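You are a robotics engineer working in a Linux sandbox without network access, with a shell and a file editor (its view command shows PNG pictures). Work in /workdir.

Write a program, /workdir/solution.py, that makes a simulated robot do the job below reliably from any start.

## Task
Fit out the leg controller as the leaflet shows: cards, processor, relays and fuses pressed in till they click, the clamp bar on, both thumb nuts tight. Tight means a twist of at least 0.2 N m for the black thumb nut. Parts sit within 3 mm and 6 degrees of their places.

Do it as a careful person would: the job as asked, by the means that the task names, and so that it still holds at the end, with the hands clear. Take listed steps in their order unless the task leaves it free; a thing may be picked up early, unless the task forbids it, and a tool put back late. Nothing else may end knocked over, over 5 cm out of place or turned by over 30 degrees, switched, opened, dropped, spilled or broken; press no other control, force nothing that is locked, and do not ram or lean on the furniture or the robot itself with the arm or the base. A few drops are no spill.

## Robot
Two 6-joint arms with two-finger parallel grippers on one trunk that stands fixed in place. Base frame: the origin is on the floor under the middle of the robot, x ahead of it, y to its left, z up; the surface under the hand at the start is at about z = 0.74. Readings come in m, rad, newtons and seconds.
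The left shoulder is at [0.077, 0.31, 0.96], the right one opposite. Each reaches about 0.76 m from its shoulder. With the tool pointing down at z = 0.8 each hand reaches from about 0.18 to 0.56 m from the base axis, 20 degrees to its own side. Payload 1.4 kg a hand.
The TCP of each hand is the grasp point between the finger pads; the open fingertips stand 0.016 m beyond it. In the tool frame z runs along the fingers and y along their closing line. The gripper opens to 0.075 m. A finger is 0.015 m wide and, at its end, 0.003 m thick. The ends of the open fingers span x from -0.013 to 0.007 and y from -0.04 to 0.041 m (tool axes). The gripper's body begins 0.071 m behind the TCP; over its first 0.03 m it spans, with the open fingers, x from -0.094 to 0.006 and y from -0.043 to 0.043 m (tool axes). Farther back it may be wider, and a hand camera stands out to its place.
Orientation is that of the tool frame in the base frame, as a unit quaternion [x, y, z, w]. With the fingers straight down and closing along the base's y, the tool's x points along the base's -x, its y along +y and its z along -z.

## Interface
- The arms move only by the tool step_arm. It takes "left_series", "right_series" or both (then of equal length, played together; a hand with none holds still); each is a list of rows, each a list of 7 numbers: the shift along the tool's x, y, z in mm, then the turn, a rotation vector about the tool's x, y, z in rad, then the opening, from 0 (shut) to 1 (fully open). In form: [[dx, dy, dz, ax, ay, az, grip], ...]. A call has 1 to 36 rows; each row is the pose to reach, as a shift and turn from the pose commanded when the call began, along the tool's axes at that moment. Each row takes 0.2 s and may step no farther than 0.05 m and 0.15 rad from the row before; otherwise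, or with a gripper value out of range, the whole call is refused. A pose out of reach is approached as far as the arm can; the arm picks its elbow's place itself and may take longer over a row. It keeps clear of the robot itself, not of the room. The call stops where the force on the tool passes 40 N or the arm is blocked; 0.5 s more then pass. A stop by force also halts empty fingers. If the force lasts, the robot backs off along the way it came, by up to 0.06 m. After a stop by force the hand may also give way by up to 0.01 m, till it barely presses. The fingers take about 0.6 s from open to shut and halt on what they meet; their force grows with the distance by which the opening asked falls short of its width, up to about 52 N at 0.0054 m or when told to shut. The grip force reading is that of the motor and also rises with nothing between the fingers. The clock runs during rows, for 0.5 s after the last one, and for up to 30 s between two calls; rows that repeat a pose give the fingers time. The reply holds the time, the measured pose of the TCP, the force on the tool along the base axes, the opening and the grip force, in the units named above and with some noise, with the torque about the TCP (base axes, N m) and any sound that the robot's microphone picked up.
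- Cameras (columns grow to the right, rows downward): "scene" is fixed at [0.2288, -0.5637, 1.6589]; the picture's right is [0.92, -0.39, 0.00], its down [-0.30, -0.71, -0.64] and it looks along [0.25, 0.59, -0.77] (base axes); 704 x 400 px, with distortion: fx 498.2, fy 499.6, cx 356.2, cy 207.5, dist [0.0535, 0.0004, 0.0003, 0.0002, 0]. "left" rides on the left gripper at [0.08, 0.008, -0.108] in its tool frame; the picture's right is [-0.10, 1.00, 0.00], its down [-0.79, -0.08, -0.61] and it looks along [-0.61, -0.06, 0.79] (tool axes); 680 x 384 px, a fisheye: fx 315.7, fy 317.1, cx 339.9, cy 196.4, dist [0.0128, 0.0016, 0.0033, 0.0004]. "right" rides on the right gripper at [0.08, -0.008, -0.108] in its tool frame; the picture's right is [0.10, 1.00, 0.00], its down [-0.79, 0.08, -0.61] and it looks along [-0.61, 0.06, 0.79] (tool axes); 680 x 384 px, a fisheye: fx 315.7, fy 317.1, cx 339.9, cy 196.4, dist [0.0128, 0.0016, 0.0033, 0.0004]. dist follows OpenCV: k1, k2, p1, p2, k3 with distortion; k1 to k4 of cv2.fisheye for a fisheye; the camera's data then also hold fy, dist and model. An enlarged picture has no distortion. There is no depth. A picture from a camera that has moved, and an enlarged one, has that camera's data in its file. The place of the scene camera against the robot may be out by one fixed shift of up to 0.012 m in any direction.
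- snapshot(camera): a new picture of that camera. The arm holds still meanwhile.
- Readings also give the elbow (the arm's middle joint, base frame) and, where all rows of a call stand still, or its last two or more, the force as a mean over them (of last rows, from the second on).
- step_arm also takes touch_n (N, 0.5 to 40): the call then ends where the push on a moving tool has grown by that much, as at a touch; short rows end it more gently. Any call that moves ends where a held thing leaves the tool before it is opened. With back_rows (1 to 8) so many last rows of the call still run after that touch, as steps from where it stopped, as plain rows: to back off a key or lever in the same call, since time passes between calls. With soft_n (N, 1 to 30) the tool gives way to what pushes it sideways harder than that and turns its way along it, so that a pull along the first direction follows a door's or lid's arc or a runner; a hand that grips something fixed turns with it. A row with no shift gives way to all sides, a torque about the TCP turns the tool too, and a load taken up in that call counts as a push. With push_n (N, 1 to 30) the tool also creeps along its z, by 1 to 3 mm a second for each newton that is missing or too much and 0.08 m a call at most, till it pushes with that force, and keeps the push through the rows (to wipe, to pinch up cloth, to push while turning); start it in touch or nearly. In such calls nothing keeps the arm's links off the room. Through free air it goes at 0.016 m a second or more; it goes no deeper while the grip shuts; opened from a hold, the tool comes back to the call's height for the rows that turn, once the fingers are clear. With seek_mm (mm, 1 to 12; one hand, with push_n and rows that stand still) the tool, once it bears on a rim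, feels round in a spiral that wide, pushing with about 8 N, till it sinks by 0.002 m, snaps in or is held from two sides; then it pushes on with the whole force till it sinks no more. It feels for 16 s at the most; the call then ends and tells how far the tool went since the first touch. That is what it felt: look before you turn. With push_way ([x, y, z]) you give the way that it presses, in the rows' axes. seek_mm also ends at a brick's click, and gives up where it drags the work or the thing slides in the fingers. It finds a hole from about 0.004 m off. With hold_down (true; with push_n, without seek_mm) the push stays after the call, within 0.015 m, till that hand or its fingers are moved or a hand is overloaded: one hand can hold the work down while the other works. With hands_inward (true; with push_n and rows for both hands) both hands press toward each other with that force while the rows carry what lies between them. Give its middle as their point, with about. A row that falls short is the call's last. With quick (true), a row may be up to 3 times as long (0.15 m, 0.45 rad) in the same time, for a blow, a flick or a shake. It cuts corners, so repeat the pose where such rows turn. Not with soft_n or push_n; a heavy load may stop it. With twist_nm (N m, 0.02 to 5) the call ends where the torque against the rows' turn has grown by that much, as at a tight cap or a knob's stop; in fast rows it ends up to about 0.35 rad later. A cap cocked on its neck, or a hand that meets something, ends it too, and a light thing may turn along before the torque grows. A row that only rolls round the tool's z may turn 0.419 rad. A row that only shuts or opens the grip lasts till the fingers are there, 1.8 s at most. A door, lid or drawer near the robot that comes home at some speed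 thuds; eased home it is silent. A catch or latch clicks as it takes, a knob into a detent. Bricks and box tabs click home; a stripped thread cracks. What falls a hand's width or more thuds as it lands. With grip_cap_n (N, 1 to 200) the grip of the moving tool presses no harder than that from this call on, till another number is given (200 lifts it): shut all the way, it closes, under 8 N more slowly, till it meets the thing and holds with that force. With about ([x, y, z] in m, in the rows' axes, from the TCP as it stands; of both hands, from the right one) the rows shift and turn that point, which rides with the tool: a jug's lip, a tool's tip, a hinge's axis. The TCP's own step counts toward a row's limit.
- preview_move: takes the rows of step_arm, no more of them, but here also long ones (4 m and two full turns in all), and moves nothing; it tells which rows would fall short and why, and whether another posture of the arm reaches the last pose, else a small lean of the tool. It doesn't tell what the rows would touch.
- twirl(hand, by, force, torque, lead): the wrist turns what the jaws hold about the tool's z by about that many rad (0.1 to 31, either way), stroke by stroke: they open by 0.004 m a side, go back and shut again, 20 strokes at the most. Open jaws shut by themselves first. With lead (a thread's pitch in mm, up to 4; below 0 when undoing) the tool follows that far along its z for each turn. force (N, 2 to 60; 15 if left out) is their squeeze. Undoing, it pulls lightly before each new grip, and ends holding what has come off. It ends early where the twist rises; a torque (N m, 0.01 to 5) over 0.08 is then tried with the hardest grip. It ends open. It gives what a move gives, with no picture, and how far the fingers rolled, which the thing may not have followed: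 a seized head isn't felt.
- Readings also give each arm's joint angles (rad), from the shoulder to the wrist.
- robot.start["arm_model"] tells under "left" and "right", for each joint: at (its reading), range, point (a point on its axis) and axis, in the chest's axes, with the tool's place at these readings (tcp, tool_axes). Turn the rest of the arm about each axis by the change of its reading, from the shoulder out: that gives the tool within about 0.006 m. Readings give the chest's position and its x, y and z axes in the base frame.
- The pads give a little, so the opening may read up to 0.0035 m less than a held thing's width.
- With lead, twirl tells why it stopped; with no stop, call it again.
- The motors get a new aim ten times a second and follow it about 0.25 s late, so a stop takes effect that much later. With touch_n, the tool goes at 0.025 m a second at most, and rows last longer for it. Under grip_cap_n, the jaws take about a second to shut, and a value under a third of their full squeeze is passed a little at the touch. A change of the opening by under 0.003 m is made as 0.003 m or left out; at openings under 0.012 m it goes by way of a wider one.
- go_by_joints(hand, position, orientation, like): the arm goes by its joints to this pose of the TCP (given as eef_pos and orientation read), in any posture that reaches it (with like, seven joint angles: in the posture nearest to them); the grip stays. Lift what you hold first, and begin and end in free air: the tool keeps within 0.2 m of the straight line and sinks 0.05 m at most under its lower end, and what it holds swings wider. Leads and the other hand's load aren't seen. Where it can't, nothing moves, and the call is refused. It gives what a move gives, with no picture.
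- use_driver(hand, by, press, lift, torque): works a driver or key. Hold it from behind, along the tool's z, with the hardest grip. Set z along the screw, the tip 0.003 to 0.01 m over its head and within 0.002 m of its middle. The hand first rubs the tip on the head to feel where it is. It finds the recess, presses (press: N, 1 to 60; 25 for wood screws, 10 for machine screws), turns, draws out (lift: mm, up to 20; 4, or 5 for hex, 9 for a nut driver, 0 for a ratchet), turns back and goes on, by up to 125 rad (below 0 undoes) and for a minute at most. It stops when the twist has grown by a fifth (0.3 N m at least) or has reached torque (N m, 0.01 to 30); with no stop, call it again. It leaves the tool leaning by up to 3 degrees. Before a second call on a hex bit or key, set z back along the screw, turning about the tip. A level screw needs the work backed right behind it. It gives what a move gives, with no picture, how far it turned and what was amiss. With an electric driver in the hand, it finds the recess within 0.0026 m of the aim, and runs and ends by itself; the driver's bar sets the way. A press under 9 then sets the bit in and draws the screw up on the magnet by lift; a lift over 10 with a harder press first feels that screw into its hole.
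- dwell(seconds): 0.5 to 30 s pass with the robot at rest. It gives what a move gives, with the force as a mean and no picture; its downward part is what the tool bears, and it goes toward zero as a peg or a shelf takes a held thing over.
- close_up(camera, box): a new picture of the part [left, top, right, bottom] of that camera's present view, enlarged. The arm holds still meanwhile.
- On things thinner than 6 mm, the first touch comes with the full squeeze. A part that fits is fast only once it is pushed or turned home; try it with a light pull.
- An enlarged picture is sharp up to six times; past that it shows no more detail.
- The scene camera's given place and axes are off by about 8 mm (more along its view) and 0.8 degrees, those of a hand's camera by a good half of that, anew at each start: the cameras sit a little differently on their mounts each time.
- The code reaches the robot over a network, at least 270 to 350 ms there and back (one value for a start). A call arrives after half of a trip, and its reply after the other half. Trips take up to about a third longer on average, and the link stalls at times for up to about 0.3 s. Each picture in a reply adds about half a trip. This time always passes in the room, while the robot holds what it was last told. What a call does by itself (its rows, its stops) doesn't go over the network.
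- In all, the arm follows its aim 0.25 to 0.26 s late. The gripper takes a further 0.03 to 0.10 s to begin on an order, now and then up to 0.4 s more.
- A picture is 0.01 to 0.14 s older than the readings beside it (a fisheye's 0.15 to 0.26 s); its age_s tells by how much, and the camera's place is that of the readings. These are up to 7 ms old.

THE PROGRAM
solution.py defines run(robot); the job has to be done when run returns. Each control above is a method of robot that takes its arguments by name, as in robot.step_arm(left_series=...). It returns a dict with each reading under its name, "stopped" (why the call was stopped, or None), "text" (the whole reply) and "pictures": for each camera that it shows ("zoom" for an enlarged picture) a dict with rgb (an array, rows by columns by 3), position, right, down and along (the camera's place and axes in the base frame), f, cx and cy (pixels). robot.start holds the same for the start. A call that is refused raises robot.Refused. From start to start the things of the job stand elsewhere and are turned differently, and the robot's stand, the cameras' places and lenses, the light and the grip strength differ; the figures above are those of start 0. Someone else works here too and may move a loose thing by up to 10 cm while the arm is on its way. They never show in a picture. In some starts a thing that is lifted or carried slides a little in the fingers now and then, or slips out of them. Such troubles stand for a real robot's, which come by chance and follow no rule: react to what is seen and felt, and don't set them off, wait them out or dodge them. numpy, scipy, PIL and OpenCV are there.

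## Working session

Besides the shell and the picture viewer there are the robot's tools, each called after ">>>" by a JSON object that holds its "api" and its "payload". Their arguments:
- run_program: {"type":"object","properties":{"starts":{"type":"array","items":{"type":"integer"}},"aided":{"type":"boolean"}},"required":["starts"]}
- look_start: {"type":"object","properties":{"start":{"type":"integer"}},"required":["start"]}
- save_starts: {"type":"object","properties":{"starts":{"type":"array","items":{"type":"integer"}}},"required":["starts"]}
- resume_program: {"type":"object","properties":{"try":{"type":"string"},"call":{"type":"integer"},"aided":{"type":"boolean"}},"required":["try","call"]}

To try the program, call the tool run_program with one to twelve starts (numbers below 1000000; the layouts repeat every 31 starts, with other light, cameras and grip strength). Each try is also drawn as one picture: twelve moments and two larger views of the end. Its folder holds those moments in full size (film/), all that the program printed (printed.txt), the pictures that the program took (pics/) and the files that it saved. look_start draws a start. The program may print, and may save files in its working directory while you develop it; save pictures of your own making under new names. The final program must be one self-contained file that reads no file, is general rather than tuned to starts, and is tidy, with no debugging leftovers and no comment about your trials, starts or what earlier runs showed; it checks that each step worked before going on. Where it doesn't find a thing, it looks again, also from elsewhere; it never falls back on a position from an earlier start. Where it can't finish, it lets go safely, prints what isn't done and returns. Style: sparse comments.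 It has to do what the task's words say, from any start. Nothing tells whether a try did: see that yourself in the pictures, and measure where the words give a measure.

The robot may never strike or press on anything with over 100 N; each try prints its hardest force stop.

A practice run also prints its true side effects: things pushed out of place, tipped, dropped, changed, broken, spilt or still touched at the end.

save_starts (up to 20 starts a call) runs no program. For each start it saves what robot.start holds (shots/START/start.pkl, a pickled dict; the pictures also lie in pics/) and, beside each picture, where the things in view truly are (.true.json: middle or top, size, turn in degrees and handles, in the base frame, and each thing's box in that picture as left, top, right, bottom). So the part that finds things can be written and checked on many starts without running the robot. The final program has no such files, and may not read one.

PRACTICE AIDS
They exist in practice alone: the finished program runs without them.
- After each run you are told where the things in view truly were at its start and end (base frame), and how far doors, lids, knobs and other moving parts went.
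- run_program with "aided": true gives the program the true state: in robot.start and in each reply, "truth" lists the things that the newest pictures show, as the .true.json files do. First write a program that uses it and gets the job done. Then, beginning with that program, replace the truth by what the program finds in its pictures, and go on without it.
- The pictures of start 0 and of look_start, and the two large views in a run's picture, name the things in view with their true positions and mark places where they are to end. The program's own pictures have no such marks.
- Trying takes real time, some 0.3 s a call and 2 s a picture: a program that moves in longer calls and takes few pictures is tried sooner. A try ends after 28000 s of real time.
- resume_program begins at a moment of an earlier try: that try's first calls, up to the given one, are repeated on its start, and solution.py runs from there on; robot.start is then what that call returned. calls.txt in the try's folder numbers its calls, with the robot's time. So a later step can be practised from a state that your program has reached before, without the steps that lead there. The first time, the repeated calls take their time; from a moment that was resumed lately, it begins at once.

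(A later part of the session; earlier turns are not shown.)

```bash
cd /workdir && cat src/40_arm*
```

```text
# ---------------------------------------------------------------- the arms

HANDS = ('left', 'right')
SIDE = {'left': 1, 'right': -1}
DOWN = np.diag([-1.0, 1.0, -1.0])
FULL_GAP = 75.0
BASE_PLAY = 0.15 * DEG
JOINT_STIFFNESS = np.array([80, 80, 80, 10, 10, 10]) * 1000.0    # N mm / rad


class Trouble(Exception):
    """A step did not work as meant."""


class Awkward(Trouble):
    """A part cannot be fitted as it is held."""


class Lost(Trouble):
    """A part is no longer at `point`."""

    def __init__(self, text, point):
        super().__init__(text)
        self.point = point


def camera_pose(picture):
    u, _, v = np.linalg.svd(np.column_stack([picture['right'], picture['down'], picture['along']]))
    return pose(u @ v, np.array(picture['position']) * 1000)


def tool_pose(reply, hand):
    return pose(Rotation.from_quat(reply[hand + '_orientation']).as_matrix(),
                np.array(reply[hand + '_eef_pos']) * 1000)


class Estimate:
    """A Kalman filter over both arms' errors and the places of the things that lie flat on the table.

    Per arm: joint offsets, a shift of the whole arm, a shift of the tool, and the joints' passing play.
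    """
    OFFSET, SHIFT, TOOL, PLAY = slice(0, 6), slice(6, 9), slice(9, 12), slice(12, 18)
    PLAY_SD = np.array([0.1, 0.15, 0.25, 0.25, 0.15, 0.12]) * DEG
    BEND_SD = np.r_[np.array([0.05, 0.1, 0.1, 0.2, 0.15, 0.1]) * DEG, 1.0, 1.0, 1.2]
    MARKS = (CHASSIS, CARD_BOARD, FUSE_BOARD)

    def __init__(self):
        arm = np.r_[np.array([1, 1.2, 1.2, 3, 2, 4]) * DEG, 10, 10, 5, 1, 0.5, 1, self.PLAY_SD]
        self.x = np.zeros(45)
        self.P = np.diag(np.r_[arm, arm, np.ones(9)] ** 2)
        self.found = {}
        self.touched = False

    @staticmethod
    def of_arm(hand):
        return 18 * HANDS.index(hand) + np.arange(18)

    def of_mark(self, model):
        return 36 + 3 * self.MARKS.index(model) + np.arange(3)

    def place(self, model):
        turn, x, y = self.x[self.of_mark(model)]
        return pose(rot(EZ * turn), [x, y, TABLE])

    def add(self, model, T):
        i = self.of_mark(model)
        self.x[i] = yaw_of(T), T[0, 3], T[1, 3]
        self.fix(model)
        self.P[i, i] = (10 * DEG) ** 2, 40 ** 2, 40 ** 2
        self.found[model] = True

    def loosen(self, model, shift, turn):
        i = self.of_mark(model)
        self.P[i, i] += np.array([turn * DEG, shift, shift]) ** 2

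    def touch(self):
        """Work on the chassis may have shifted it."""
        self.touched = True
        self.loosen(CHASSIS, 0.5, 0.15)

    def fix(self, model):
        i = self.of_mark(model)
        self.P[i], self.P[:, i] = 0, 0

    def moved(self, hand, change):
        """After a move the joints' play is partly new, and the arm bends a little otherwise."""
        i = self.of_arm(hand)[:self.SHIFT.stop]
        self.P[i, i] += self.BEND_SD ** 2 * min(np.abs(change).max(), 1.0)
        i = self.of_arm(hand)[self.PLAY]
        keep = np.exp(-(np.abs(change) + 0.002) / 0.03)
        self.x[i] *= keep
        self.P[i] *= keep[:, None]
        self.P[:, i] *= keep
        self.P[i, i] += self.PLAY_SD ** 2 * (1 - keep ** 2)

    def jacobian(self, model, hand, q, at):
        """How a mark seems to turn about `at` and to shift, for each error, as that hand's camera sees it."""
        T, points, axes = fk(hand, q)
        J = np.zeros((6, len(self.x)))
        arm, (turn, x, y) = self.of_arm(hand), self.of_mark(model)
        J[:, arm[self.OFFSET]] = J[:, arm[self.PLAY]] = -np.vstack([axes.T, np.cross(axes, at - points).T])
        J[3:, arm[self.SHIFT]], J[3:, arm[self.TOOL]] = -np.eye(3), -T[:3, :3]
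        J[2, turn], J[3:, turn] = 1, np.cross(EZ, at - self.place(model)[:3, 3])
        J[3, x] = J[4, y] = 1
        return J

    def update(self, J, error, noise):
        S = J @ self.P @ J.T + noise
        K = self.P @ J.T @ np.linalg.inv(S)
        self.x += K @ error
        self.P -= K @ S @ K.T
        self.P = (self.P + self.P.T) / 2


class Arm:
    def __init__(self, robot, hand, estimate):
        self.robot, self.hand, self.estimate = robot, hand, estimate
        self.reading = self.aim = tool_pose(robot.start, hand)
        self.q = ik(hand, self.reading)[0]
        self.slack = 0.0
        self.mount = self.given_mount = inv(self.reading) @ camera_pose(robot.start['pictures'][hand])
        self.take(robot.start)
        self.opening = FULL_GAP
        self.heard = ''
        self.gain = np.ones(3)
        self.settled = self.adrift = False
        self.part = None

    def take(self, reply):
        self.gap = reply[self.hand + '_finger_gap'] * 1000
        self.angles = reply[self.hand + '_joint angles']
        self.force = np.array(reply.get(self.hand + '_mean force', reply[self.hand + '_contact_force']))
        self.twist = reply[self.hand + '_wrist_torque'][2]
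        self.note(tool_pose(reply, self.hand))

    def note(self, reading):
        q = ik(self.hand, reading)[0]
        self.slack = float(np.clip(self.slack - (q[0] - self.q[0]), -BASE_PLAY, BASE_PLAY))
        self.reading, self.q = reading, q

    def joint_error(self):
        x = self.estimate.x[self.estimate.of_arm(self.hand)]
        return x[Estimate.OFFSET] + x[Estimate.PLAY] + [self.slack, 0, 0, 0, 0, 0]

    def pose_at(self, q):
        """Where the tool truly is at these joint readings."""
        x = self.estimate.x[self.estimate.of_arm(self.hand)]
        T = fk(self.hand, q + self.joint_error())[0]
        return shifted(T, x[Estimate.SHIFT] + T[:3, :3] @ x[Estimate.TOOL])

    @property
    def pose(self):
        return self.pose_at(self.q)

    def joints(self, poses):
        """The joint readings that put the tool truly at these poses, and their margins."""
        x = self.estimate.x[self.estimate.of_arm(self.hand)]
        R, p = poses[:, :3, :3], poses[:, :3, 3]
        q, margin = ik_many(self.hand, R, p - x[Estimate.SHIFT] - R @ x[Estimate.TOOL], self.joint_error())
        return q, margin

    def joints_at(self, T):
        q, margin = self.joints(T[None])
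        return q[0], float(margin[0])

    def command(self, T):
        return fk(self.hand, self.joints_at(T)[0])[0]

    def rows(self, aims):
        back = inv(self.aim)
        grip = float(np.clip(self.opening / FULL_GAP, 0, 1))
        return [[*map(float, np.r_[(back @ T)[:3, 3], rotvec((back @ T)[:3, :3])]), grip] for T in aims]

    def after(self, reply, aim):
        """Take in the reply to a move; gives why it was stopped, if it was."""
        before = self.q
        self.take(reply)
        self.heard += str(reply.get('heard') or '')
        stopped = reply['stopped'] or ('stopped short' if 'hand out of reach' in reply['text'] else None)
        self.aim = self.reading if stopped else aim
        if stopped:
            self.adrift = 'is now the measured one' not in stopped
        self.estimate.moved(self.hand, self.q - before)
        DEBUG and (stopped or reply.get('heard')) and print('      !', stopped, reply.get('heard'))
        return stopped

    def send(self, aims, **options):
        return self.after(self.robot.step_arm(**{self.hand + '_series': self.rows(aims)}, **options), aims[-1])

    def play(self, aims, **options):
        """Run through commanded poses, in as many calls as it takes."""
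        for i in range(0, len(aims), 36):
            stopped = self.send(aims[i:i + 36], **options)
            if stopped:
                raise Trouble(f'the {self.hand} arm was {stopped}')

    def straight(self, goal, pace, start=None):
        start = self.aim if start is None else start
        n = int(max(norm(goal[:3, 3] - start[:3, 3]) / pace, angle(goal[:3, :3], start[:3, :3]) / min(0.12, pace / 60)))
        return [between(start, goal, (i + 1) / (n + 1)) for i in range(n + 1)]

    @property
    def empty(self):
        return self.gap < 2.5

    @property
    def lead(self):
        return self.aim[:3, 3] - self.reading[:3, 3]

    def glide(self, T, stride, pace, within=1.0, tries=2):
        """Go to the true pose T in strides, each of which makes up for sag and friction; False if held up."""
        start, last, free = self.pose, self.q, None
        n = int(norm(T[:3, 3] - start[:3, 3]) / stride) + 1
        for k in range(1, n + tries + 1):
            q = self.joints_at(between(start, T, min(k / n, 1)))[0]
            goal = fk(self.hand, ik(self.hand, self.aim)[0] + q - last + 0.75 * (last - self.q))[0]
            self.play(self.straight(goal, pace if k < n else pace / 2) + [goal])
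            last, free = q, self.lead if free is None else free
            DEBUG > 1 and print('        glide', k, n, (self.pose[:3, 3] - between(start, T, min(k / n, 1))[:3, 3]).round(1), self.lead.round(1))
            if norm(self.lead - free) > 10:
                return False
            if k >= n and norm(self.pose[:3, 3] - T[:3, 3]) < within:
                break
        return True

    def feel(self, force, width):
        """Bear down and feel round for a hole; the command, which creeps meanwhile, is then set anew."""
        self.send([self.aim] * 2, push_n=force, seek_mm=width, push_way=[float(c) for c in -self.aim[2, :3]])
        self.aim = self.reading
        self.anchor()

    def pressing(self, T, force, at):
        """The command with which the tool, held at T, pushes down on the point `at` with that force."""
        q, force = self.joints_at(T)[0], -force * EZ
        torques = jacobian(self.hand, q).T @ np.r_[force, np.cross(at - T[:3, 3], force)]
        return fk(self.hand, q + torques / JOINT_STIFFNESS)[0]

    def push(self, T, force, at):
        goal = self.pressing(T, force, at)
        self.play(self.straight(goal, 6) + [goal] * 2)

    def thrust(self, T, force, at):
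        """Press down hard and ease off again in one call: the arm bends too far to be left so."""
        start, goal = self.aim, self.pressing(T, force, at)
        pace = max(9, norm(goal[:3, 3] - start[:3, 3]) / 16)
        return not self.send(self.straight(goal, pace) + [goal] * 4 + self.straight(start, 25, goal))

    def relax(self):
        self.play(self.straight(self.reading, 8) + [self.reading])

    def anchor(self):
        """Give the present aim as an absolute pose, where the robot may have changed the command by itself."""
        position, orientation = self.aim[:3, 3] / 1000, Rotation.from_matrix(self.aim[:3, :3]).as_quat()
        try:
            reply = self.robot.go_by_joints(hand=self.hand, position=position.tolist(),
                                            orientation=orientation.tolist(), like=self.angles)
            self.adrift = False
            self.after(reply, self.aim)
        except self.robot.Refused:
            self.adrift = True
        DEBUG and print('      anchored', self.lead.round(1), round(angle(self.aim[:3, :3], self.reading[:3, :3]) / DEG, 1))

    def sweep(self, goals, hold=0):
        """Move joint by joint through the given joint readings, slowing down at the end."""
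        if self.adrift:
            self.anchor()
        way = [ik(self.hand, self.aim)[0]]
        for goal in goals:
            way += list(np.linspace(way[-1], goal, int(np.abs(goal - way[-1]).max() / 0.008) + 2)[1:])
        poses = [fk(self.hand, q)[0] for q in way[::-1]]
        aims, pace = [poses[0]], 0.12
        for T in poses[1:-1]:
            if max(norm(T[:3, 3] - aims[-1][:3, 3]) / 34, angle(T[:3, :3], aims[-1][:3, :3]) / 0.115) > pace:
                aims.append(T)
                pace = min(1.0, pace * 1.8)
        self.play(aims[::-1] + aims[:1] * hold)
        if self.adrift or norm(self.lead) > 14:
            self.anchor()

    def grip(self, opening, cap=200):
        self.opening = min(opening, FULL_GAP)
        self.play([self.aim], grip_cap_n=cap)

    def screens(self):
        return [(gripper_model(round(self.gap * 2) / 2), inv(self.mount))]

    def look(self, point=None, radius=None):
        """An enlarged picture of what lies within `radius` of a point, or of all that the camera can give."""
        uv, half = np.array([340.0, 194.0]), 190
        if point is not None:
            v = apply(inv(self.pose @ self.mount), point)
            uv += 316 * math.atan2(math.hypot(v[0], v[1]), v[2]) * unit(v[:2])
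            half = int(np.clip(316 * math.atan2(radius, norm(v)), 57, 190))
        u, v = np.clip(uv, half, [680 - half, 384 - half])
        reply = self.robot.close_up(camera=self.hand, box=[int(c) for c in (u - half, v - half, u + half, v + half)])
        self.heard += str(reply.get('heard') or '')
        picture = reply['pictures']['zoom']
        self.given = camera_pose(picture)
        self.note(self.given @ inv(self.given_mount))
        view = View(picture, self.pose @ self.mount, self.gain, self.screens())
        view.arm, view.q = self, self.q
        if point is not None:
            view.distance = min(view.distance, norm(point - view.T[:3, 3]))
        return view

    def calibrate(self):
        """Find where the camera truly sits by looking at the open fingers."""
        self.opening = FULL_GAP
        self.play([self.aim] * 6)
        reading = self.reading
        view = self.look()
        self.given_mount = inv(reading) @ self.given
        self.note(reading)
        view.T, view.screens = self.mount, []
        fit = fit_pose(gripper_model(round(self.gap, 1)), np.eye(4), [view], error=14, held=stiffness(0.5, 6), count=500)
        if fit.quality > 0.5:
            self.mount = inv(fit.T) @ self.mount
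        return fit.quality > 0.5

    def correct(self, model, fit, view, pull=None):
        """Take a fit of a mark into the estimate; `pull` is the information that drew the fit to its known place."""
        known = self.estimate.place(model)
        centre = apply(known, model.centre)
        J = self.estimate.jacobian(model, self.hand, view.q + self.joint_error(), centre)
        noise = np.linalg.inv(fit.info + stiffness(30, 300))
        off = np.r_[rotvec(fit.T[:3, :3] @ known[:3, :3].T), fit.centre - centre]
        if pull is not None:
            off += noise @ pull @ off
        floor = stiffness(0.03, 0.05) if model is CHASSIS else stiffness(0.3, 0.4)
        self.estimate.update(J, off, noise + np.linalg.inv(floor))
        view.T = self.pose_at(view.q) @ self.mount

    def locate(self, model, view, others=()):
        """Correct the estimate, and the view's pose, by a mark as the view shows it."""
        known = self.estimate.place(model)
        centre = apply(known, model.centre)
        J = self.estimate.jacobian(model, self.hand, view.q + self.joint_error(), centre)
        doubt = J @ self.estimate.P @ J.T
        error = 3 * math.sqrt(np.trace(doubt[3:, 3:]) / 2 + np.trace(doubt[:3, :3]) * 50 ** 2)
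        held = np.linalg.inv(doubt * 4)
        fit = fit_pose(model, known, [view], others, np.clip(error, 2.5, 16), held=held, count=500)
        if model is CHASSIS and fit.quality < 0.45 and fit.seen > 100 and self.estimate.touched:
            starts = [shifted(known, [x, y, 0]) for x in (-14, -7, 0, 7, 14) for y in (-14, -7, 0, 7, 14)]
            pushed = best_fit(model, starts, [view], others, 6, held=stiffness([0.4, 0.4, 3], [6, 6, 1.5]), count=400)
            DEBUG and print('      pushed?', round(fit.quality, 2), round(pushed.quality, 2), (pushed.centre - centre).round(1))
            if pushed.quality > max(fit.quality + 0.1, 0.42) and pushed.seen > 100:
                self.estimate.loosen(model, 12, 3)
                self.correct(model, pushed, view)
                return pushed
        if fit.quality > (0.28 if model is CHASSIS else 0.4) and fit.seen > 50:
            self.correct(model, fit, view, held)
        return fit
```

```bash
cd /workdir && cat src/65_hands* src/60_moves* src/80_run*
```

```text
# ---------------------------------------------------------------- taking, handing on and letting go

class Handler(Scout):
    def surroundings(self, part, arm):
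        """What may hide or border on a part, as this arm's camera sees it."""
        other = self.other(arm)
        hands = [(gripper_model(round(other.gap * 2) / 2), other.pose)] * (norm(other.pose[:3, 3] - part.centre) < 250)
        return self.world.things([part], part.centre, 90 + part.model.radius) + hands

    def sight(self, part, T, view, error):
        """The part's pose in a view, if it is near T; T itself where too little of it shows."""
        model, others = part.model, self.surroundings(part, view.arm)
        turn = 0.7 if part.arm else [0.25, 0.25, 1.5]
        for starts, reach in (([T], error), (around(T, view, 7), 8), (around(T, view, 14), 9)):
            fit = best_fit(model, starts, [view], others, reach, held=stiffness(turn, [reach / 2, reach / 2, reach / 3]))
            share, area = overlap(model, fit.T, part.kind.colours[0], view, others)
            DEBUG and print('    sight', round(fit.quality, 2), round(fit.seen), round(share, 2), round(area), (fit.centre - apply(T, model.centre)).round(1), round(part.kind.turn(fit.T, T) / DEG, 1))
            if fit.seen > 10 and fit.quality * (0.5 + 0.5 * share) > 0.3:
                return between(T, fit.T, min(fit.seen / 30, 1))
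            if area < 60 and fit.seen < 60:
                return T
        if part.arm:
            raise Trouble(f'the {part.kind.name} does not show as expected')
        self.lose(part, 'is not where it was')

    def close_in(self, arm, part, T, grasp, way, error):
        """Bring the open fingers round a part that is near the pose T, by sight; gives its pose."""
        kind, radius = part.kind, 75 + part.model.radius
        T = self.sight(part, T, self.look(arm, (T @ grasp.T)[:3, 3], radius), error)
        arm.glide(shifted(T @ grasp.T, 22 * way), 13, 5, within=2.5, tries=1)
        T = self.sight(part, T, self.look(arm, (T @ grasp.T)[:3, 3], radius), 2.5)
        goal = T @ grasp.T
        arm.glide(goal, 8, 3, within=1.2)
        miss = arm.pose[:3, 3] - goal[:3, 3]
        DEBUG and print('    miss', (miss @ goal[:3, :3]).round(1))
        if norm(miss) > 4.5:
            raise Trouble(f'the fingers did not get round the {kind.name}')
        return T

    def shut_on(self, arm, part, T, grasp):
        """Shut the fingers on a part at the pose T, which they set square and in their middle."""
        arm.grip(0)
        DEBUG and print('    shut', round(arm.gap, 1), grasp.width)
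        if arm.gap < 0.4 * grasp.width:
            raise Trouble(f'the fingers missed the {part.kind.name}')
        held, planned = inv(arm.pose) @ T, inv(grasp.T)
        held = turned(held, np.cross(held[:3, :3] @ grasp.T[:3, 1], EY), np.zeros(3))
        held[1, 3] = planned[1, 3]
        part.arm, part.held, part.width, arm.part = arm, held, grasp.width, part

    def track(self, part, view, fresh=False):
        """Follow a part that may have slid between the fingers; gives how well it then fits the view."""
        model, tool, others = part.model, part.arm.pose, self.surroundings(part, part.arm)
        x, y, z = tool[:3, :3].T
        error = 2.5 if fresh else 1.5
        along = np.outer(y, y)
        across = np.eye(3) - along
        held = np.linalg.inv(np.block([[(0.6 * DEG) ** 2 * across + (3 * error * DEG) ** 2 * along, 0 * along],
                                       [0 * along, error ** 2 * across + 0.4 ** 2 * along]]))

        def fitted(T, reach, held):
            fit = fit_pose(model, T, [view], others, reach, held)
            return self.world.score(part.kind, fit, others), fit

        unmoved, first = fitted(part.pose, 1.2, stiffness(0.5, 0.3))
        score, fit = fitted(part.pose, 2.5, held)
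        if score < 0.35:
            starts = [shifted(turned(part.pose, y * a * DEG, tool[:3, 3] + 8 * z), d)
                      for a in (0, -18, 18) for d in (0, -7 * x, 7 * x, -7 * z, 7 * z)]
            slid = max((fitted(start, 5, held) for start in starts), key=lambda found: found[0])
            if slid[0] > max(1.3 * score + 0.06, 0.3):
                score, fit = slid
        better = score > max(unmoved + (0 if fresh else 0.06 + 3 / (first.seen + 1)), 0.15)
        DEBUG and print('    hold', round(unmoved, 2), round(score, 2), round(fit.seen), fmt(inv(part.pose) @ fit.T) if better else '', round(part.arm.gap, 1))
        if better:
            part.held = inv(tool) @ fit.T
        return max(score, unmoved)

    def check_hold(self, part, fresh=False):
        """See, in free air, whether and how the part sits in the fingers."""
        arm, kind = part.arm, part.kind
        if arm.empty:
            self.lose(part, 'has left the fingers')
        view = self.look(arm, arm.pose[:3, 3], 50 + part.model.radius)
        score = self.track(part, view, fresh)
        as_thick = part.width - 3.6 < arm.gap < part.width + 1
        if kind is not BARS and (score < 0.3 or not as_thick):
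            found = self.world.recognise(kind, part.centre, [view], self.surroundings(part, arm), [part.pose])
            held = inv(arm.pose) @ found.T
            if found.score > max(1.3 * score + 0.08, 0.42 if as_thick else 0.25) and \
                    (kind.round or np.abs(held[1, :3]).max() > 0.98):
                DEBUG and print('    rehold', round(found.score, 2), fmt(inv(part.pose) @ found.T))
                part.held, score = held, found.score
        if not as_thick:
            part.width = arm.gap + 1
            if score < 0.25:
                raise Awkward(f'the {kind.name} sits askew in the fingers')

    def let_go(self, arm, width, distance=40):
        """Open the fingers a little and draw them away."""
        arm.relax()
        self.release(arm)
        arm.grip(width + 2 * RELEASE)
        start = arm.pose
        self.withdraw(arm, way_up(start), distance)

    def withdraw(self, arm, way, distance):
        start = arm.pose
        steps = [d for d in (1, 3, 6, 10, 15, 21, 28, 36, 45, 55) if d < distance] + [distance]
        aims = [shifted(start, d * way) for d in steps]
        arm.play([arm.command(T) for T in aims if arm.joints_at(T)[1] > -0.03] or [arm.aim])

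    def pick(self, part, arm, grasp):
        goal = part.T @ grasp.T
        way = way_up(goal)
        stand_off = pick_costs(arm, self.heights(part), goal[None], np.array([grasp.width]))[1][0]
        part.tried.append(goal)
        self.park(self.other(arm))
        arm.opening = min(grasp.width + 2 * stand_off, FULL_GAP)
        self.go(arm, shifted(goal, 45 * way))
        part.T = self.close_in(arm, part, part.T, grasp, way, 4)
        self.shut_on(arm, part, part.T, grasp)
        self.withdraw(arm, EZ, 45)
        arm.play([arm.aim] * 2)
        self.check_hold(part, fresh=True)

    def drag(self, part):
        """Slide a part, with the fingertips on its top, to a handier place; gives whether that could be tried."""
        heights, top = self.heights(part), apply(part.T, part.kind.body)
        top -= Heights([(part.model, part.T)]).above(top) * EZ
        for shift in free_shifts(self.arms, heights, part)[:20]:
            arm, T = fingertip_pose(self.arms, heights, top, shift)
            if arm:
                break
        else:
            return False
        DEBUG and print('    drag', arm.hand, top.round(), shift.round(), fmt(T))
        self.park(self.other(arm))
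        arm.opening = 0.0
        self.go(arm, shifted(T, 35 * EZ))
        for height, stride in ((12, 9), (2, 5)):
            before = part.centre
            part.T = self.sight(part, part.T, self.look(arm, top, 100), 4)
            T, top = shifted(T, part.centre - before), top + part.centre - before
            arm.glide(shifted(T, height * EZ), stride, 3, within=2)
        ahead = gone = np.zeros(3)
        while norm(shift - gone) > 5 and norm(ahead - gone) < 40 and norm(ahead) < norm(shift) + 40:
            arm.push(shifted(T, ahead), 5, top + ahead)
            gone = (arm.pose[:3, 3] - T[:3, 3]) * [1, 1, 0]
            ahead = ahead + unit(shift - gone) * min(norm(shift - gone), 15)
            DEBUG and print('      gone', gone.round(1), arm.force)
        arm.relax()
        self.withdraw(arm, EZ, 35)
        part.T, part.tried = shifted(part.T, gone), []
        return True

    def hand_over(self, part, grasp, T):
        giver, taker = part.arm, self.other(part.arm)
        self.park(taker)
        self.go(giver, T @ inv(part.held))
        before, width = part.held, part.width
        self.check_hold(part)
        if norm(apply(inv(before) @ part.held, part.model.centre) - part.model.centre) > 1.5:
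            return
        goal = part.pose @ grasp.T
        taker.opening = min(grasp.width + 2 * RELEASE, FULL_GAP)
        self.go(taker, backed(goal, 55))
        try:
            T = self.close_in(taker, part, part.pose, grasp, -goal[:3, 2], 6)
            self.shut_on(taker, part, T, grasp)
        except Trouble:
            self.failed[part.kind].append((taker.hand, grasp.T))
            taker.grip(grasp.width + 2 * RELEASE)
            self.withdraw(taker, -taker.pose[:3, 2], 55)
            raise
        giver.part = None
        giver.grip(width + 2 * RELEASE)
        self.withdraw(giver, -giver.pose[:3, 2], 55)
        self.park(giver)
        taker.play([taker.aim])
        self.check_hold(part, fresh=True)

    def set_down(self, part):
        """Lay a held part on a clear spot of the table, on a side that it stays on if that can be."""
        arm, kind, heights = part.arm, part.kind, self.heights()
        wire = kind.model.wire(4.0)
        spots = np.array(list(itertools.product(range(360, 620, 20), range(-440, 441, 20), [TABLE + 1])), float)
        lying, shaky = [], []
        for way in kind.tumbled(np.eye(4)) + [pose(DOWN) @ part.held]:
            pts = apply(way, wire)
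            foot = pts[pts[:, 2] < pts[:, 2].min() + 1.2]
            T = shifted(way, -apply(way, kind.body) * [1, 1, 0] - pts[:, 2].min() * EZ)
            lying += [pose(rot(EZ * k * math.pi / 6)) @ T for k in range(12)]
            shaky += [np.ptp(foot[:, :2], axis=0).min() < 0.25 * np.ptp(pts[:, 2])] * 12
        for room, lift in itertools.product((60, 30, 10), (0, 5, 10)):
            ring = np.array([(r * math.cos(a), r * math.sin(a), 0) for a in np.arange(24) * math.pi / 12
                             for r in np.linspace(0, kind.model.radius + room, 8)])
            clear = spots[heights.above(spots[:, None] + ring, 8).min(1) > 0]
            clear = clear[np.argsort(np.linalg.norm(clear - [440, SIDE[arm.hand] * 120, TABLE], axis=1))[:60:3]]
            if len(clear):
                poses = np.array([shifted(T, spot + lift * EZ) for spot in clear for T in lying]) @ inv(part.held)
                cost = pick_costs(arm, heights, poses, np.full(len(poses), part.width))[0] + 4 * np.tile(shaky, len(clear))
                if np.isfinite(cost.min()):
                    goal = poses[cost.argmin()]
                    self.park(self.other(arm))
                    self.go(arm, shifted(goal, 45 * EZ))
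                    arm.glide(shifted(goal, -EZ), 12, 4, within=1.5)
                    self.let_go(arm, part.width)
                    return
        raise Trouble(f'there is no place to lay the {kind.name}')
# ---------------------------------------------------------------- getting about, and looking round

PARKED = {hand: ik(hand, pose(DOWN, [270, SIDE[hand] * 450, 980]))[0] for hand in HANDS}
UNKNOWN = Model([box((350, 800), (-600, 600), (TABLE, TABLE + STUD_TOP), 'mat')])
SURVEY = [(500, 30), (430, 110), (610, 110), (610, 300), (430, 300), (430, 490), (610, 490)]


class Scout:
    def __init__(self, robot):
        self.robot, self.world = robot, World()
        self.arms = [Arm(robot, hand, self.world.estimate) for hand in HANDS]
        self.failed = {kind: [] for kind in KINDS}
        self.random = np.random.default_rng(0)
        self.surveyed, self.trouble = False, None

    def other(self, arm):
        return self.arms[1 - self.arms.index(arm)]

    def release(self, arm):
        part, arm.part = arm.part, None
        if part:
            part.T, part.arm = part.pose, None

    def lose(self, part, how):
        if part.arm:
            self.release(part.arm)
        self.world.parts.remove(part)
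        raise Lost(f'the {part.kind.name} {how}', part.centre)

    def heights(self, *without):
        things = self.world.things([*without, *(arm.part for arm in self.arms)])
        return Heights(things if self.world.parts else things + [(UNKNOWN, np.eye(4))])

    def clearances(self, arm, heights, way):
        """How far the hand and its load stay from everything, along a way through joint readings."""
        qs = np.vstack([np.linspace(a, b, int(np.abs(b - a).max() / 0.04) + 2) for a, b in zip(way, way[1:])])
        poses = np.array([arm.pose_at(q) for q in qs])
        pts = hand_at(poses, max(arm.gap, arm.opening), HAND_POINTS)
        if arm.part:
            pts = np.concatenate([pts, spread(poses @ arm.part.held, arm.part.model.wire(8.0))], 1)
        other = self.other(arm)
        finger, body = hand_distance(apply(inv(other.pose), pts), other.gap)
        links = np.array([arm_links(arm.hand, q) for q in qs])[:, :, None] - arm_links(other.hand, other.q)
        free = np.minimum.reduce([heights.above(pts, 14), finger, body, pts[..., 0] - 90]).min(1)
        if other.part:
            free = np.minimum(free, np.linalg.norm(pts - other.part.centre, axis=2).min(1) - 15)
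        return np.minimum(free, np.linalg.norm(links, axis=3).min((1, 2)) - 100), poses[:, :3, 3]

    def travel(self, arm, goal, hold=3):
        """Go to the given joint readings, over and round all that is in the way."""
        heights, start, up = self.heights(), ik(arm.hand, arm.aim)[0], np.array([0, -1.0, 0, 0, 0, 0])
        ways = [[start, goal]]
        for d in (0.12, 0.25, 0.45):
            ways += [[start, (start + goal) / 2 + d * up, goal], [start, start + d * up, goal + d * up, goal]]
        back = [arm.joints_at(backed(arm.pose_at(q), 60)) for q in (start, goal)]
        (out, _), (back_in, _) = [(q, m) if m > 0 else (end, 0) for (q, m), end in zip(back, (start, goal))]
        for d in (0, 0.25, 0.45):
            ways.append([start, out, out + d * up, back_in + d * up, back_in, goal])
        ways.append([start, out, out + 0.3 * up, PARKED[arm.hand], back_in + 0.3 * up, back_in, goal])
        shortfalls = []
        for way in ways:
            free, path = self.clearances(arm, heights, way)
            need = np.minimum.reduce([np.full(len(free), 22.0)] + [
                free[k] - 2 + 0.2 * np.linalg.norm(path - path[k], axis=1) for k in (0, -1)])
            shortfalls.append((need - free).max())
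            if shortfalls[-1] <= 0:
                break
        DEBUG and len(shortfalls) > 1 and print('      way', np.round(shortfalls))
        if min(shortfalls) > 14 or free[-1] < -12:
            raise Trouble(f'the {arm.hand} arm has no free way')
        arm.sweep(ways[int(np.argmin(shortfalls))][1:], hold)

    def go(self, arm, T, hold=3):
        q, margin = arm.joints_at(T)
        if margin < -0.02:
            raise Trouble(f'a place is out of the {arm.hand} arm\'s reach')
        self.travel(arm, q, hold)

    def park(self, arm):
        if np.abs(arm.q - PARKED[arm.hand]).max() > 0.15:
            self.travel(arm, PARKED[arm.hand], hold=0)

    def look(self, arm, point=None, radius=None):
        view = arm.look(point, radius)
        self.world.take_bearings(view)
        return view

    def view_of(self, point, distance, radius=None, earlier=(), arms=None):
        """Take a picture of a place with the free hand that is best put for it."""
        heights, eyes = self.heights(), [view.T[:3, 3] for view in earlier]
        options = [(*vantage(arm, heights, point, distance, eyes), arm) for arm in arms or self.arms if not arm.part]
        q, _, arm = min(options, key=lambda o: o[1] - 0.005 * SIDE[o[2].hand] * point[1])
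        if q is None:
            raise Trouble('a place cannot be looked at')
        self.park(self.other(arm))
        arm.opening = FULL_GAP
        self.travel(arm, q)
        return self.look(arm, point, radius) if radius else self.look(arm)

    def ready(self):
        """Learn where each camera sits, and clear the table."""
        unsure = [arm for arm in self.arms if not arm.calibrate()]
        for arm in self.arms:
            self.park(arm)
        for arm in unsure:
            for x, y in SURVEY[::-1]:
                self.view_of(np.array([x, SIDE[arm.hand] * y, TABLE]), 320, arms=[arm])
                if arm.calibrate():
                    break
            self.park(arm)

    def survey(self):
        """Look over the whole bench, each time from other places, and note what is found."""
        world, views, wander = self.world, [], 50 * self.surveyed
        self.surveyed = True
        for arm in sorted(self.arms, key=lambda a: -np.abs(a.q - PARKED[a.hand]).max()):
            for k, (x, y) in enumerate(SURVEY):
                point = np.append([x, SIDE[arm.hand] * y] + wander * self.random.uniform(-1, 1, 2), TABLE + 15)
                views.append(self.view_of(point, 320 if k else 370, earlier=views[-1:] * (wander > 0), arms=[arm]))
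                for board in (CARD_BOARD, FUSE_BOARD):
                    if arm.settled and board not in world.estimate.found:
                        world.find_mark(board, views[-1])
        if not all(arm.settled for arm in self.arms):
            raise Trouble('the chassis was not found')
        world.estimate.fix(CHASSIS)
        world.review(views)
        if not world.fixtures:
            world.find_leaflet(views)
        world.refresh(views)
        world.find_parts(views, *BENCH)

    def search_near(self, point, reach):
        views = []
        for x, y in ((-1, 0), (0, 1), (1, 0), (0, -1)):
            views.append(self.view_of(np.append(point[:2] + 0.4 * reach * np.array([x, y]), TABLE + 15),
                                      200 + reach, earlier=views))
        self.world.refresh(views)
        self.world.find_parts(views, point[:2] - reach - 40, point[:2] + reach + 40)

    def inspect(self, part):
        """Look at a loose part closely from several sides, till it is sure how it lies."""
        world, views, kind = self.world, [], part.kind
        centre = part.centre
        while len(views) < 2 or (len(views) < 4 and (found.score < 0.35 or found.doubt > 0.88)):
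            views.append(self.view_of(centre, 170 + part.model.radius, 45 + part.model.radius, views))
            if len(views) > 1:
                others = world.things([part], centre, 50 + part.model.radius)
                if kind is BARS:
                    found = world.refine(kind, part.T, views, others, 8)
                    found.doubt = 0
                else:
                    found = world.recognise(kind, centre, views, others, [part.T])
                DEBUG and print('    inspect', kind.name, round(found.score, 2), round(found.doubt, 2), fmt(found.T), round(kind.turn(found.T, part.T) / DEG), (found.centre - centre).round(1))
                if found.score < 0.1:
                    break
        if found.score < 0.22:
            self.lose(part, 'is not where it was')
        part.T, part.score = found.T, found.score
        world.refresh(views, [part])
        world.find_parts(views, centre[:2] - 70, centre[:2] + 70)
def run(robot):
    fitter = Fitter(robot)
    left = [kind for kind in KINDS for _ in kind.seats]
    if fitter.persist(fitter.ready) and fitter.persist(fitter.survey):
        while left and fitter.persist(fitter.fit, left[0]):
            left.pop(0)
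    fitter.persist(fitter.clear_away)
    print('Not done: ' + ', '.join(kind.name for kind in left) if left else 'The leg controller is fitted out.')
```

```bash
cd /workdir && cat src/55_grasps*
```

```text
# ---------------------------------------------------------------- grasps, and the way from hand to hand

HANDOVER_COST = 3.0
RELEASE = 4.0    # how far each finger opens to let go
EYE = (80.0, 0.0, -108.0)
NUT_WIDTH, PITCH, STROKE_STEP = 25.4, 1.0, 0.115
NUT_TWIST = 0.33    # N m, beyond the wrist's friction


class Grasps:
    """Poses of the tool in a part's frame; alike ones are of the same `sort`."""

    def __init__(self, T, width, cost, lever, sort):
        self.T, self.width, self.cost, self.lever, self.sort = T, width, cost, lever, sort

    def __len__(self):
        return len(self.cost)

    def __getitem__(self, i):
        return Grasps(self.T[i], self.width[i], self.cost[i], self.lever[i], self.sort[i])

    def costing(self, cost):
        return Grasps(self.T, self.width, cost, self.lever, self.sort)

    @staticmethod
    def joined(sets):
        return Grasps(*[np.concatenate([getattr(g, a) for g in sets]) for a in ('T', 'width', 'cost', 'lever', 'sort')])

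    def under(self, symmetries):
        return Grasps.joined([Grasps(S @ self.T, self.width, self.cost, self.lever, self.sort * 32 + k)
                              for k, S in enumerate(symmetries)])

    def varied(self, count):
        """The cheapest grasp of each sort, cheapest first."""
        order = np.argsort(self.cost, kind='stable')[:np.isfinite(self.cost).sum()]
        return self[order[np.sort(np.unique(self.sort[order], return_index=True)[1])[:count]]]


def face_grasps(kind, number, axis, ranges, cost):
    low, high = np.array(ranges, float).T
    middle, width, across = (low + high) / 2, high[axis] - low[axis], np.eye(3)[axis]
    lines = [np.linspace(a, b, min(int((b - a) / 1.5), 60) + 1) if k != axis and b - a > 2 else [(a + b) / 2]
             for k, (a, b) in enumerate(ranges)]
    face = np.array(list(itertools.product(*lines))) - middle
    pitch = max(3.0, (high - low).max() / 16)
    wire, sets = kind.model.wire(2.5), []
    for k, side in itertools.product(range(24), (1, -1)):
        R = frame(rot(across * k * 15 * DEG) @ np.roll(across, 1), side * across)
        x, _, z = (face @ R).T
        reach = x.max() // pitch + 2
        spots = np.array([(a, 0, z.min() + depth - TIP_Z) for a in np.arange(-reach, reach + 1) * pitch
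                          for depth in (5, 6.2, 7.4, 8.6, 10, 12, 14, 17, 20, 24, 28) if depth < np.ptp(z) + 8])
        x, z = x - spots[:, :1], z - spots[:, 2:]
        touched = (z < TIP_Z - 1.2) & (z > -12) & (x < FINGER_EDGE - 1.2) & (x > swept_edge(z) + 1.6)
        share = touched / (touched.sum(1, keepdims=True) + 1e-9)
        centre = share @ face
        size = np.sqrt(np.maximum(share @ (face * face).sum(1) - (centre * centre).sum(1), 0))
        finger, body = hand_distance(((wire - middle) @ R)[None] - spots[:, None], width)
        i = np.flatnonzero((size > 1.9) & (finger.min(1) > -0.75) & (body.min(1) > 8))
        for spare in (1.5, 5.5):
            poses = poses_of(np.tile(R, (len(i), 1, 1)), middle + spots[i] @ R.T)
            i = i[kind.model.distance(hand_at(poses, width + 2 * spare, FINGER_POINTS)).min(1, initial=9) > 0.9]
        lever = np.linalg.norm((centre[i] + middle - kind.model.centre * EZ)[:, :2] * (1 - across[:2]), axis=1)
        costs = cost + 3 * np.maximum(1 - size[i] / 5, 0) + 0.6 * np.linalg.norm(centre[i], axis=1) / kind.model.radius
        place = np.round(centre[i] @ R / (2 * pitch)) @ [1, 0, 40] + 400
        sets.append(Grasps(poses_of(np.tile(R, (len(i), 1, 1)), middle + spots[i] @ R.T), np.full(len(i), width),
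                           costs, lever, ((number * 24 + k) * 2 + (side > 0)) * 1000 + place.astype(int)))
    return Grasps.joined(sets)


@functools.lru_cache(None)
def grasps_of(kind):
    return Grasps.joined([face_grasps(kind, number, *face) for number, face in enumerate(kind.faces)])


def alike(poses, others):
    """Which poses are nearly the same as one of the others."""
    return ((np.einsum('nij,kij->nk', poses[:, :3, :3], others[:, :3, :3]) > 2.85) &
            (np.linalg.norm(poses[:, None, :3, 3] - others[:, :3, 3], axis=2) < 12)).any(1)


def posture_costs(arm, poses, ways=()):
    """What it costs the arm to reach each pose and to leave it by the given shifts; inf where it cannot."""
    margin = arm.joints(poses)[1]
    for way in ways:
        margin = np.minimum(margin, arm.joints(poses_of(poses[:, :3, :3], poses[:, :3, 3] + way))[1] + 0.04)
    return np.where(margin > 0.06, 8 * np.maximum(0.25 - margin, 0), np.inf)


def way_up(poses):
    """The steepest direction that lies between the fingers."""
    y = poses[..., :3, 1]
    return unit(EZ - y * y[..., 2:] - 0.01 * poses[..., :3, 2])


def pick_costs(arm, heights, poses, widths):
    """What it costs to shut the fingers at each pose, and how far each finger should stand off beforehand."""
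    ways = way_up(poses)
    cost = posture_costs(arm, poses, [45 * ways, 45 * EZ]) + 3 * poses[:, 2, 1] ** 2 + 0.4 * (1 + poses[:, 2, 2])
    i = np.flatnonzero(np.isfinite(cost) & (poses[:, 2, 2] < 0.05) & (ways[:, 2] > 0.5))
    i = i[heights.above(hand_at(poses[i], widths[i] + 4, TIP_POINTS)).min(1) > 0.4]
    cost[i] += heights.crowding(poses[i], widths[i] + 8)
    i = i[np.isfinite(cost[i])]
    play, stand_off = np.full(len(poses), -1.0), np.zeros(len(poses))
    for spare in (2.0, 3.0, 4.0, 5.5):
        room = np.minimum(heights.room(poses[i], widths[i] + 2 * spare) + 0.3, spare - 0.5)
        better = i[room > play[i]]
        play[better], stand_off[better] = room[room > play[i]], spare
        i = i[(room >= spare - 0.5)]
    i = np.flatnonzero(play > 0)
    aslant = i[ways[i, 2] < 0.98]
    for back in (6, 14, 28):
        raised = poses_of(poses[aslant, :3, :3], poses[aslant, :3, 3] + back * ways[aslant])
        play[aslant[heights.room(raised, widths[aslant] + 2 * stand_off[aslant]) < 0]] = -1
    cost[i] += 0.6 * np.maximum(1.5 - heights.above(hand_at(poses[i], widths[i] + 2 * stand_off[i],
                                                             FINGER_POINTS)).min(1), 0)
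    return np.where(play > 0, cost + np.interp(play, [0.3, 1.3, 2.4, 3.5, 5], [5, 2.2, 0.9, 0.3, 0]), np.inf), stand_off


def blindness(grasps):
    """What it costs to hold the bar so that neither hole shows between the camera and the fingers."""
    x, _, z = spread(np.linalg.inv(grasps), [(x, 0, BAR_HEIGHT / 2) for x, _ in POSTS]).T
    return np.interp(np.arctan2(80 - x, z + 108) / DEG, [4, 8, 26, 32], [2.5, 0, 0, 2.5]).min(0)


def lean_costs(poses):
    lean = 1 + poses[:, 2, 2]
    return 3 * lean + 12 * lean ** 2


def view_costs(heights, poses, target):
    """What it costs that the camera has a flat or hidden view of a point from each tool pose."""
    eyes = spread(poses, [EYE])[:, 0]
    return np.interp(unit(eyes - target)[:, 2], [0.14, 0.39, 0.6], [3, 0.5, 0]) + 1.2 * ~heights.in_sight(eyes, target)


def seat_costs(arm, heights, kind, seat, grasps, slack=0.0):
    """What it costs to set a part on a seat with each grasp, for each way round that it fits.

    With `slack`, the fingers need only take the part to that far above its seat.
    """
    seat = shifted(seat, slack * EZ)
    poses = (seat @ kind.symmetries[:, None] @ grasps.T).reshape(-1, 4, 4)
    widths = np.tile(grasps.width, len(kind.symmetries))
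    cost = np.full(len(poses), np.inf)
    i = np.flatnonzero(poses[:, 2, 2] < 0.05)
    cost[i] = posture_costs(arm, poses[i], [EZ * (kind.travel + 25), 35 * way_up(poses[i])]) + lean_costs(poses[i])
    cost[i[heights.above(hand_at(poses[i], widths[i], TIP_POINTS)).min(1, initial=0) < 0]] = np.inf
    i = np.flatnonzero(np.isfinite(cost))
    cost[i] += heights.crowding(poses[i], widths[i] + 2 * RELEASE)
    play = np.minimum(heights.room(poses[i], widths[i] + 2 * RELEASE) + 1, heights.room(poses[i], widths[i]))
    over = heights.above(hand_at(poses[i], widths[i], FINGER_POINTS)).min(1, initial=np.inf)
    cost[i] += np.where((play > 0) & (over > 1.5), np.interp(play, [1, 2, 3, 5], [2.5, 1, 0.4, 0]), np.inf)
    cost[i] += np.interp(over, [1.5, 3, 5], [1.2, 0.4, 0])
    if kind is BARS:
        cost += np.tile(blindness(grasps.T), len(kind.symmetries))
    else:
        landed = (kind.travel + 6) * EZ
        cost[i] += view_costs(heights, poses_of(poses[i, :3, :3], poses[i, :3, 3] + landed), seat[:3, 3] + landed)
    return cost.reshape(len(kind.symmetries), -1) + grasps.cost + grasps.lever * kind.fussiness


def fingertip_pose(arms, heights, point, shift=np.zeros(3)):
    """The best way to press down on a point with the shut fingers, and to shift it: (arm, the tool's pose)."""
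    R = np.array([rot(EZ * turn) @ rot(EY * lean) @ rot(EX * side) @ DOWN for turn in np.arange(24) * 15 * DEG
                  for lean in np.arange(-45, 46, 7.5) * DEG for side in np.arange(-4, 5) * 0.22])
    tips = np.c_[[0.35, 0] - [5.85, 3] * np.clip(8 * R[:, 2, :2], -1, 1), np.full(len(R), TIP_Z)]
    poses = poses_of(R, point - np.einsum('nij,nj->ni', R, tips))
    wrists = spread(poses, [-TCP_IN_WRIST - [0, 0, WRIST]])[:, 0]
    cost = lean_costs(poses) + np.linalg.norm((wrists - point)[:, :2], axis=1) / 60
    costs = np.array([cost + posture_costs(arm, poses, [35 * EZ, shift, shift + 35 * EZ]) for arm in arms])
    shares = np.linspace(0, 1, int(norm(shift) / 10) + 1)
    for share in shares:
        i = np.flatnonzero(np.isfinite(costs.min(0)))
        there = poses_of(R[i], poses[i, :3, 3] + share * shift)
        clear = heights.above(hand_at(there, 0, FINGER_POINTS), 2).min(1) > 2
        costs[:, i] += np.where(clear, heights.crowding(there, 0) / len(shares), np.inf)
    k, i = np.unravel_index(costs.argmin(), costs.shape)
    return (arms[k], poses[i]) if np.isfinite(costs[k, i]) else (None, None)


def free_shifts(arms, heights, part):
    """The shifts by which a part can slide, first those that leave it easiest to grip."""
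    wire, grasps, options = apply(part.T, part.model.wire(2.0)), grasps_of(part.kind), []
    for k in range(16):
        steps = np.arange(0, 91, 3)[:, None] * rot(EZ * k * math.pi / 8)[:, 0]
        caught = (heights.above(wire + steps[:, None]) < -1.5).sum(1)
        for i in range(5, len(steps), 5):
            if caught[:i].max() <= caught[0] and not caught[i]:
                poses = heights.settled(part.model, shifted(part.T, steps[i])) @ grasps.T
                costs = np.min([pick_costs(arm, heights, poses, grasps.width)[0] for arm in arms], axis=0)
                options.append((np.minimum(np.sort(costs + grasps.cost)[:20], 15).mean() + 0.02 * norm(steps[i]), steps[i]))
    DEBUG and print('    shifts', [(round(c, 1), s[:2].round()) for c, s in sorted(options, key=lambda option: option[0])[:4]])
    return [shift for _, shift in sorted(options, key=lambda option: option[0])]


def nut_strokes(arms, heights, seat):
    """The best way to turn a nut on its seat: (arm, the tool's poses along one clockwise stroke)."""
    turns = np.array([pose(rot(-EZ * k * STROKE_STEP)) for k in range(2 * round(2 * math.pi / STROKE_STEP))])
    options = []
    for arm, lean in itertools.product(arms, np.arange(-60, 61, 7.5) * DEG):
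        R = rot(EY * lean) @ DOWN
        poses = seat @ turns @ pose(R, 10.5 * EZ - 10 * R[:, 2])
        cost = posture_costs(arm, poses, [8 * EZ, 35 * EZ]) + heights.crowding(poses, NUT_WIDTH + 12)
        cost[heights.above(hand_at(poses, NUT_WIDTH + 12, FINGER_POINTS)).min(1) < 1] = np.inf
        for n in range(4, 22):
            each = np.lib.stride_tricks.sliding_window_view(cost, n).max(1)
            i = int(each.argmin())
            options.append((each[i] + 4 / ((n - 2) * STROKE_STEP) + 3 * lean ** 2, arm, poses[i:i + n]))
    cost, arm, poses = min(options, key=lambda option: option[0])
    if np.isinf(cost):
        raise Trouble('a thumb nut cannot be reached')
    return arm, poses


def handover_costs(grasp, takers):
    """What it costs to take a part, with each of several grasps, from a hand that holds it so."""
    play = hands_apart(grasp.T, grasp.width, takers.T, takers.width, RELEASE)
    return np.where(play > 1.5, HANDOVER_COST + np.interp(play, [1.5, 3, 6], [3, 1, 0]), np.inf)


TURNS = Rotation.random(500, random_state=1).as_matrix()
MEETING_PLACES = np.array(list(itertools.product((340, 400, 460), (-90, 0, 90), (860, 930))), float)


def meeting(giver, taker, heights, held, taken):
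    """The pose of a part at which one hand can take it from the other, and what that costs."""
    def costs(poses):
        cost = 0.008 * np.abs(poses[:, 2, 3] - TABLE - 115)
        for arm, grasp in ((giver, held), (taker, taken)):
            tool = poses @ grasp.T
            cost += posture_costs(arm, tool, [-55 * tool[:, :3, 2]]) + 0.5 * np.maximum(tool[:, 2, 2], 0)
        for i in np.argsort(cost)[:min(40, np.isfinite(cost).sum())]:
            tools = np.array([backed(poses[i] @ g.T, d) for g in (held, taken) for d in (0, 55)])
            pts = hand_at(tools, 50, HAND_POINTS)
            links = [arm_links(arm.hand, arm.joints_at(T)[0]) for arm, T in ((giver, tools[0]), (taker, tools[2]))]
            if heights.above(pts, 14).min() > 35 and pts[..., 0].min() > 200 and \
                    np.linalg.norm(links[0][:, None] - links[1], axis=2).min() > 130:
                return poses[i], cost[i]
        return None, np.inf

    T, cost = costs(poses_of(np.repeat(TURNS, len(MEETING_PLACES), 0), np.tile(MEETING_PLACES, (len(TURNS), 1))))
    jitter = np.random.default_rng(0).normal(size=(400, 6))
    for scale in (1.0, 0.5) * (T is not None):
        near = poses_of(Rotation.from_rotvec(jitter[:, :3] * 0.2 * scale).as_matrix() @ T[:3, :3],
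                        T[:3, 3] + jitter[:, 3:] * 20 * scale)
        T, cost = min((T, cost), costs(near), key=lambda option: option[1])
    return T, max(cost, 0)


class Route:
    """The cheapest ways to get a part of one kind onto one of the given seats."""

    def __init__(self, arms, heights, kind, seats, failed=()):
        self.arms, self.heights, self.kind, self.seats, self.failed = arms, heights, kind, seats, failed
        self.grasps = grasps_of(kind)
        self.direct = {arm: self.seat_costs(arm, self.grasps).min((0, 1)) + self.shunning(arm, self.grasps)
                       for arm in arms}
        self.ends = {}

    def shunning(self, arm, grasps):
        """What it costs that grasps are like those with which this arm has failed."""
        cost = np.zeros(len(grasps))
        for hand, T in self.failed:
            cost += 2.0 * (hand == arm.hand) * alike(grasps.T, self.kind.symmetries @ T)
        return cost

    def other(self, arm):
        return self.arms[1 - self.arms.index(arm)]

    def seat_costs(self, arm, grasps, slack=0.0):
        return np.array([seat_costs(arm, self.heights, self.kind, seat, grasps, slack) for seat in self.seats])

    def all_round(self, grasps, count):
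        grasps = grasps.varied(count)
        return grasps.under(self.kind.symmetries).varied(2 * count) if self.kind.round else grasps

    def takers(self, arm, handovers):
        """Grasps of this arm with what it costs to finish from each, with so many more handovers."""
        if (arm, handovers) not in self.ends:
            if handovers == 0:
                ends = self.all_round(self.grasps.costing(self.direct[arm]), 260)
            else:
                onward = self.takers(self.other(arm), handovers - 1)[:120]
                ends = self.all_round(self.grasps, 500)
                ends = ends[np.random.default_rng(0).permutation(len(ends))[:150]]
                cost = [(handover_costs(ends[i], onward) + onward.cost).min(initial=np.inf) for i in range(len(ends))]
                ends = ends.costing(ends.cost + cost + 1 + self.shunning(arm, ends)).varied(150)
            self.ends[arm, handovers] = ends
        return self.ends[arm, handovers]

    def handover(self, giver, holds, bound):
        """The cheapest of these holds to be handed on, if under `bound`: (cost, hold, the taker's grasp, where)."""
        best, taker = (bound, None, None, None), self.other(giver)
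        for more in range(3):
            if not len(holds) or holds.cost[0] + (HANDOVER_COST + 1) * (more + 1) > best[0]:
                break
            takers, pairs = self.takers(taker, more), []
            limit = best[0]
            for i in range(len(holds)):
                some = np.flatnonzero(holds.cost[i] + HANDOVER_COST + takers.cost < limit)
                costs = holds.cost[i] + handover_costs(holds[i], takers[some]) + takers.cost[some]
                pairs += [(costs[j], i, some[j]) for j in np.argsort(costs)[:8] if costs[j] < limit]
                limit = min(limit, costs.min(initial=np.inf) + 3)
            for cost, i, j in sorted(pairs)[:25]:
                if cost + 0.5 < best[0]:
                    T, extra = meeting(giver, taker, self.heights, holds[i], takers[j])
                    if cost + extra < best[0]:
                        best = cost + extra, holds[i], takers[j], T
        return best

    def start(self, part, heights, shunned=()):
        """The cheapest way to pick the part up: (cost, arm, grasp)."""
        grasps = self.grasps.under(self.kind.symmetries) if self.kind.round else self.grasps
        poses, options, picks = part.pose @ grasps.T, [(np.inf, None, None)], {}
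        for arm in self.arms:
            cost = pick_costs(arm, heights, poses, grasps.width)[0]
            for tried in shunned:
                cost += 1.5 * alike(poses, tried[None])
            total = cost + np.resize(self.direct[arm], len(cost))
            options.append((total.min(), arm, grasps[total.argmin()]))
            picks[arm] = grasps.costing(cost + grasps.cost).varied(120)
        for arm in self.arms:
            cost, hold, _, _ = self.handover(arm, picks[arm], min(option[0] for option in options))
            if hold is not None:
                options.append((cost, arm, hold))
        return min(options, key=lambda option: option[0])
```

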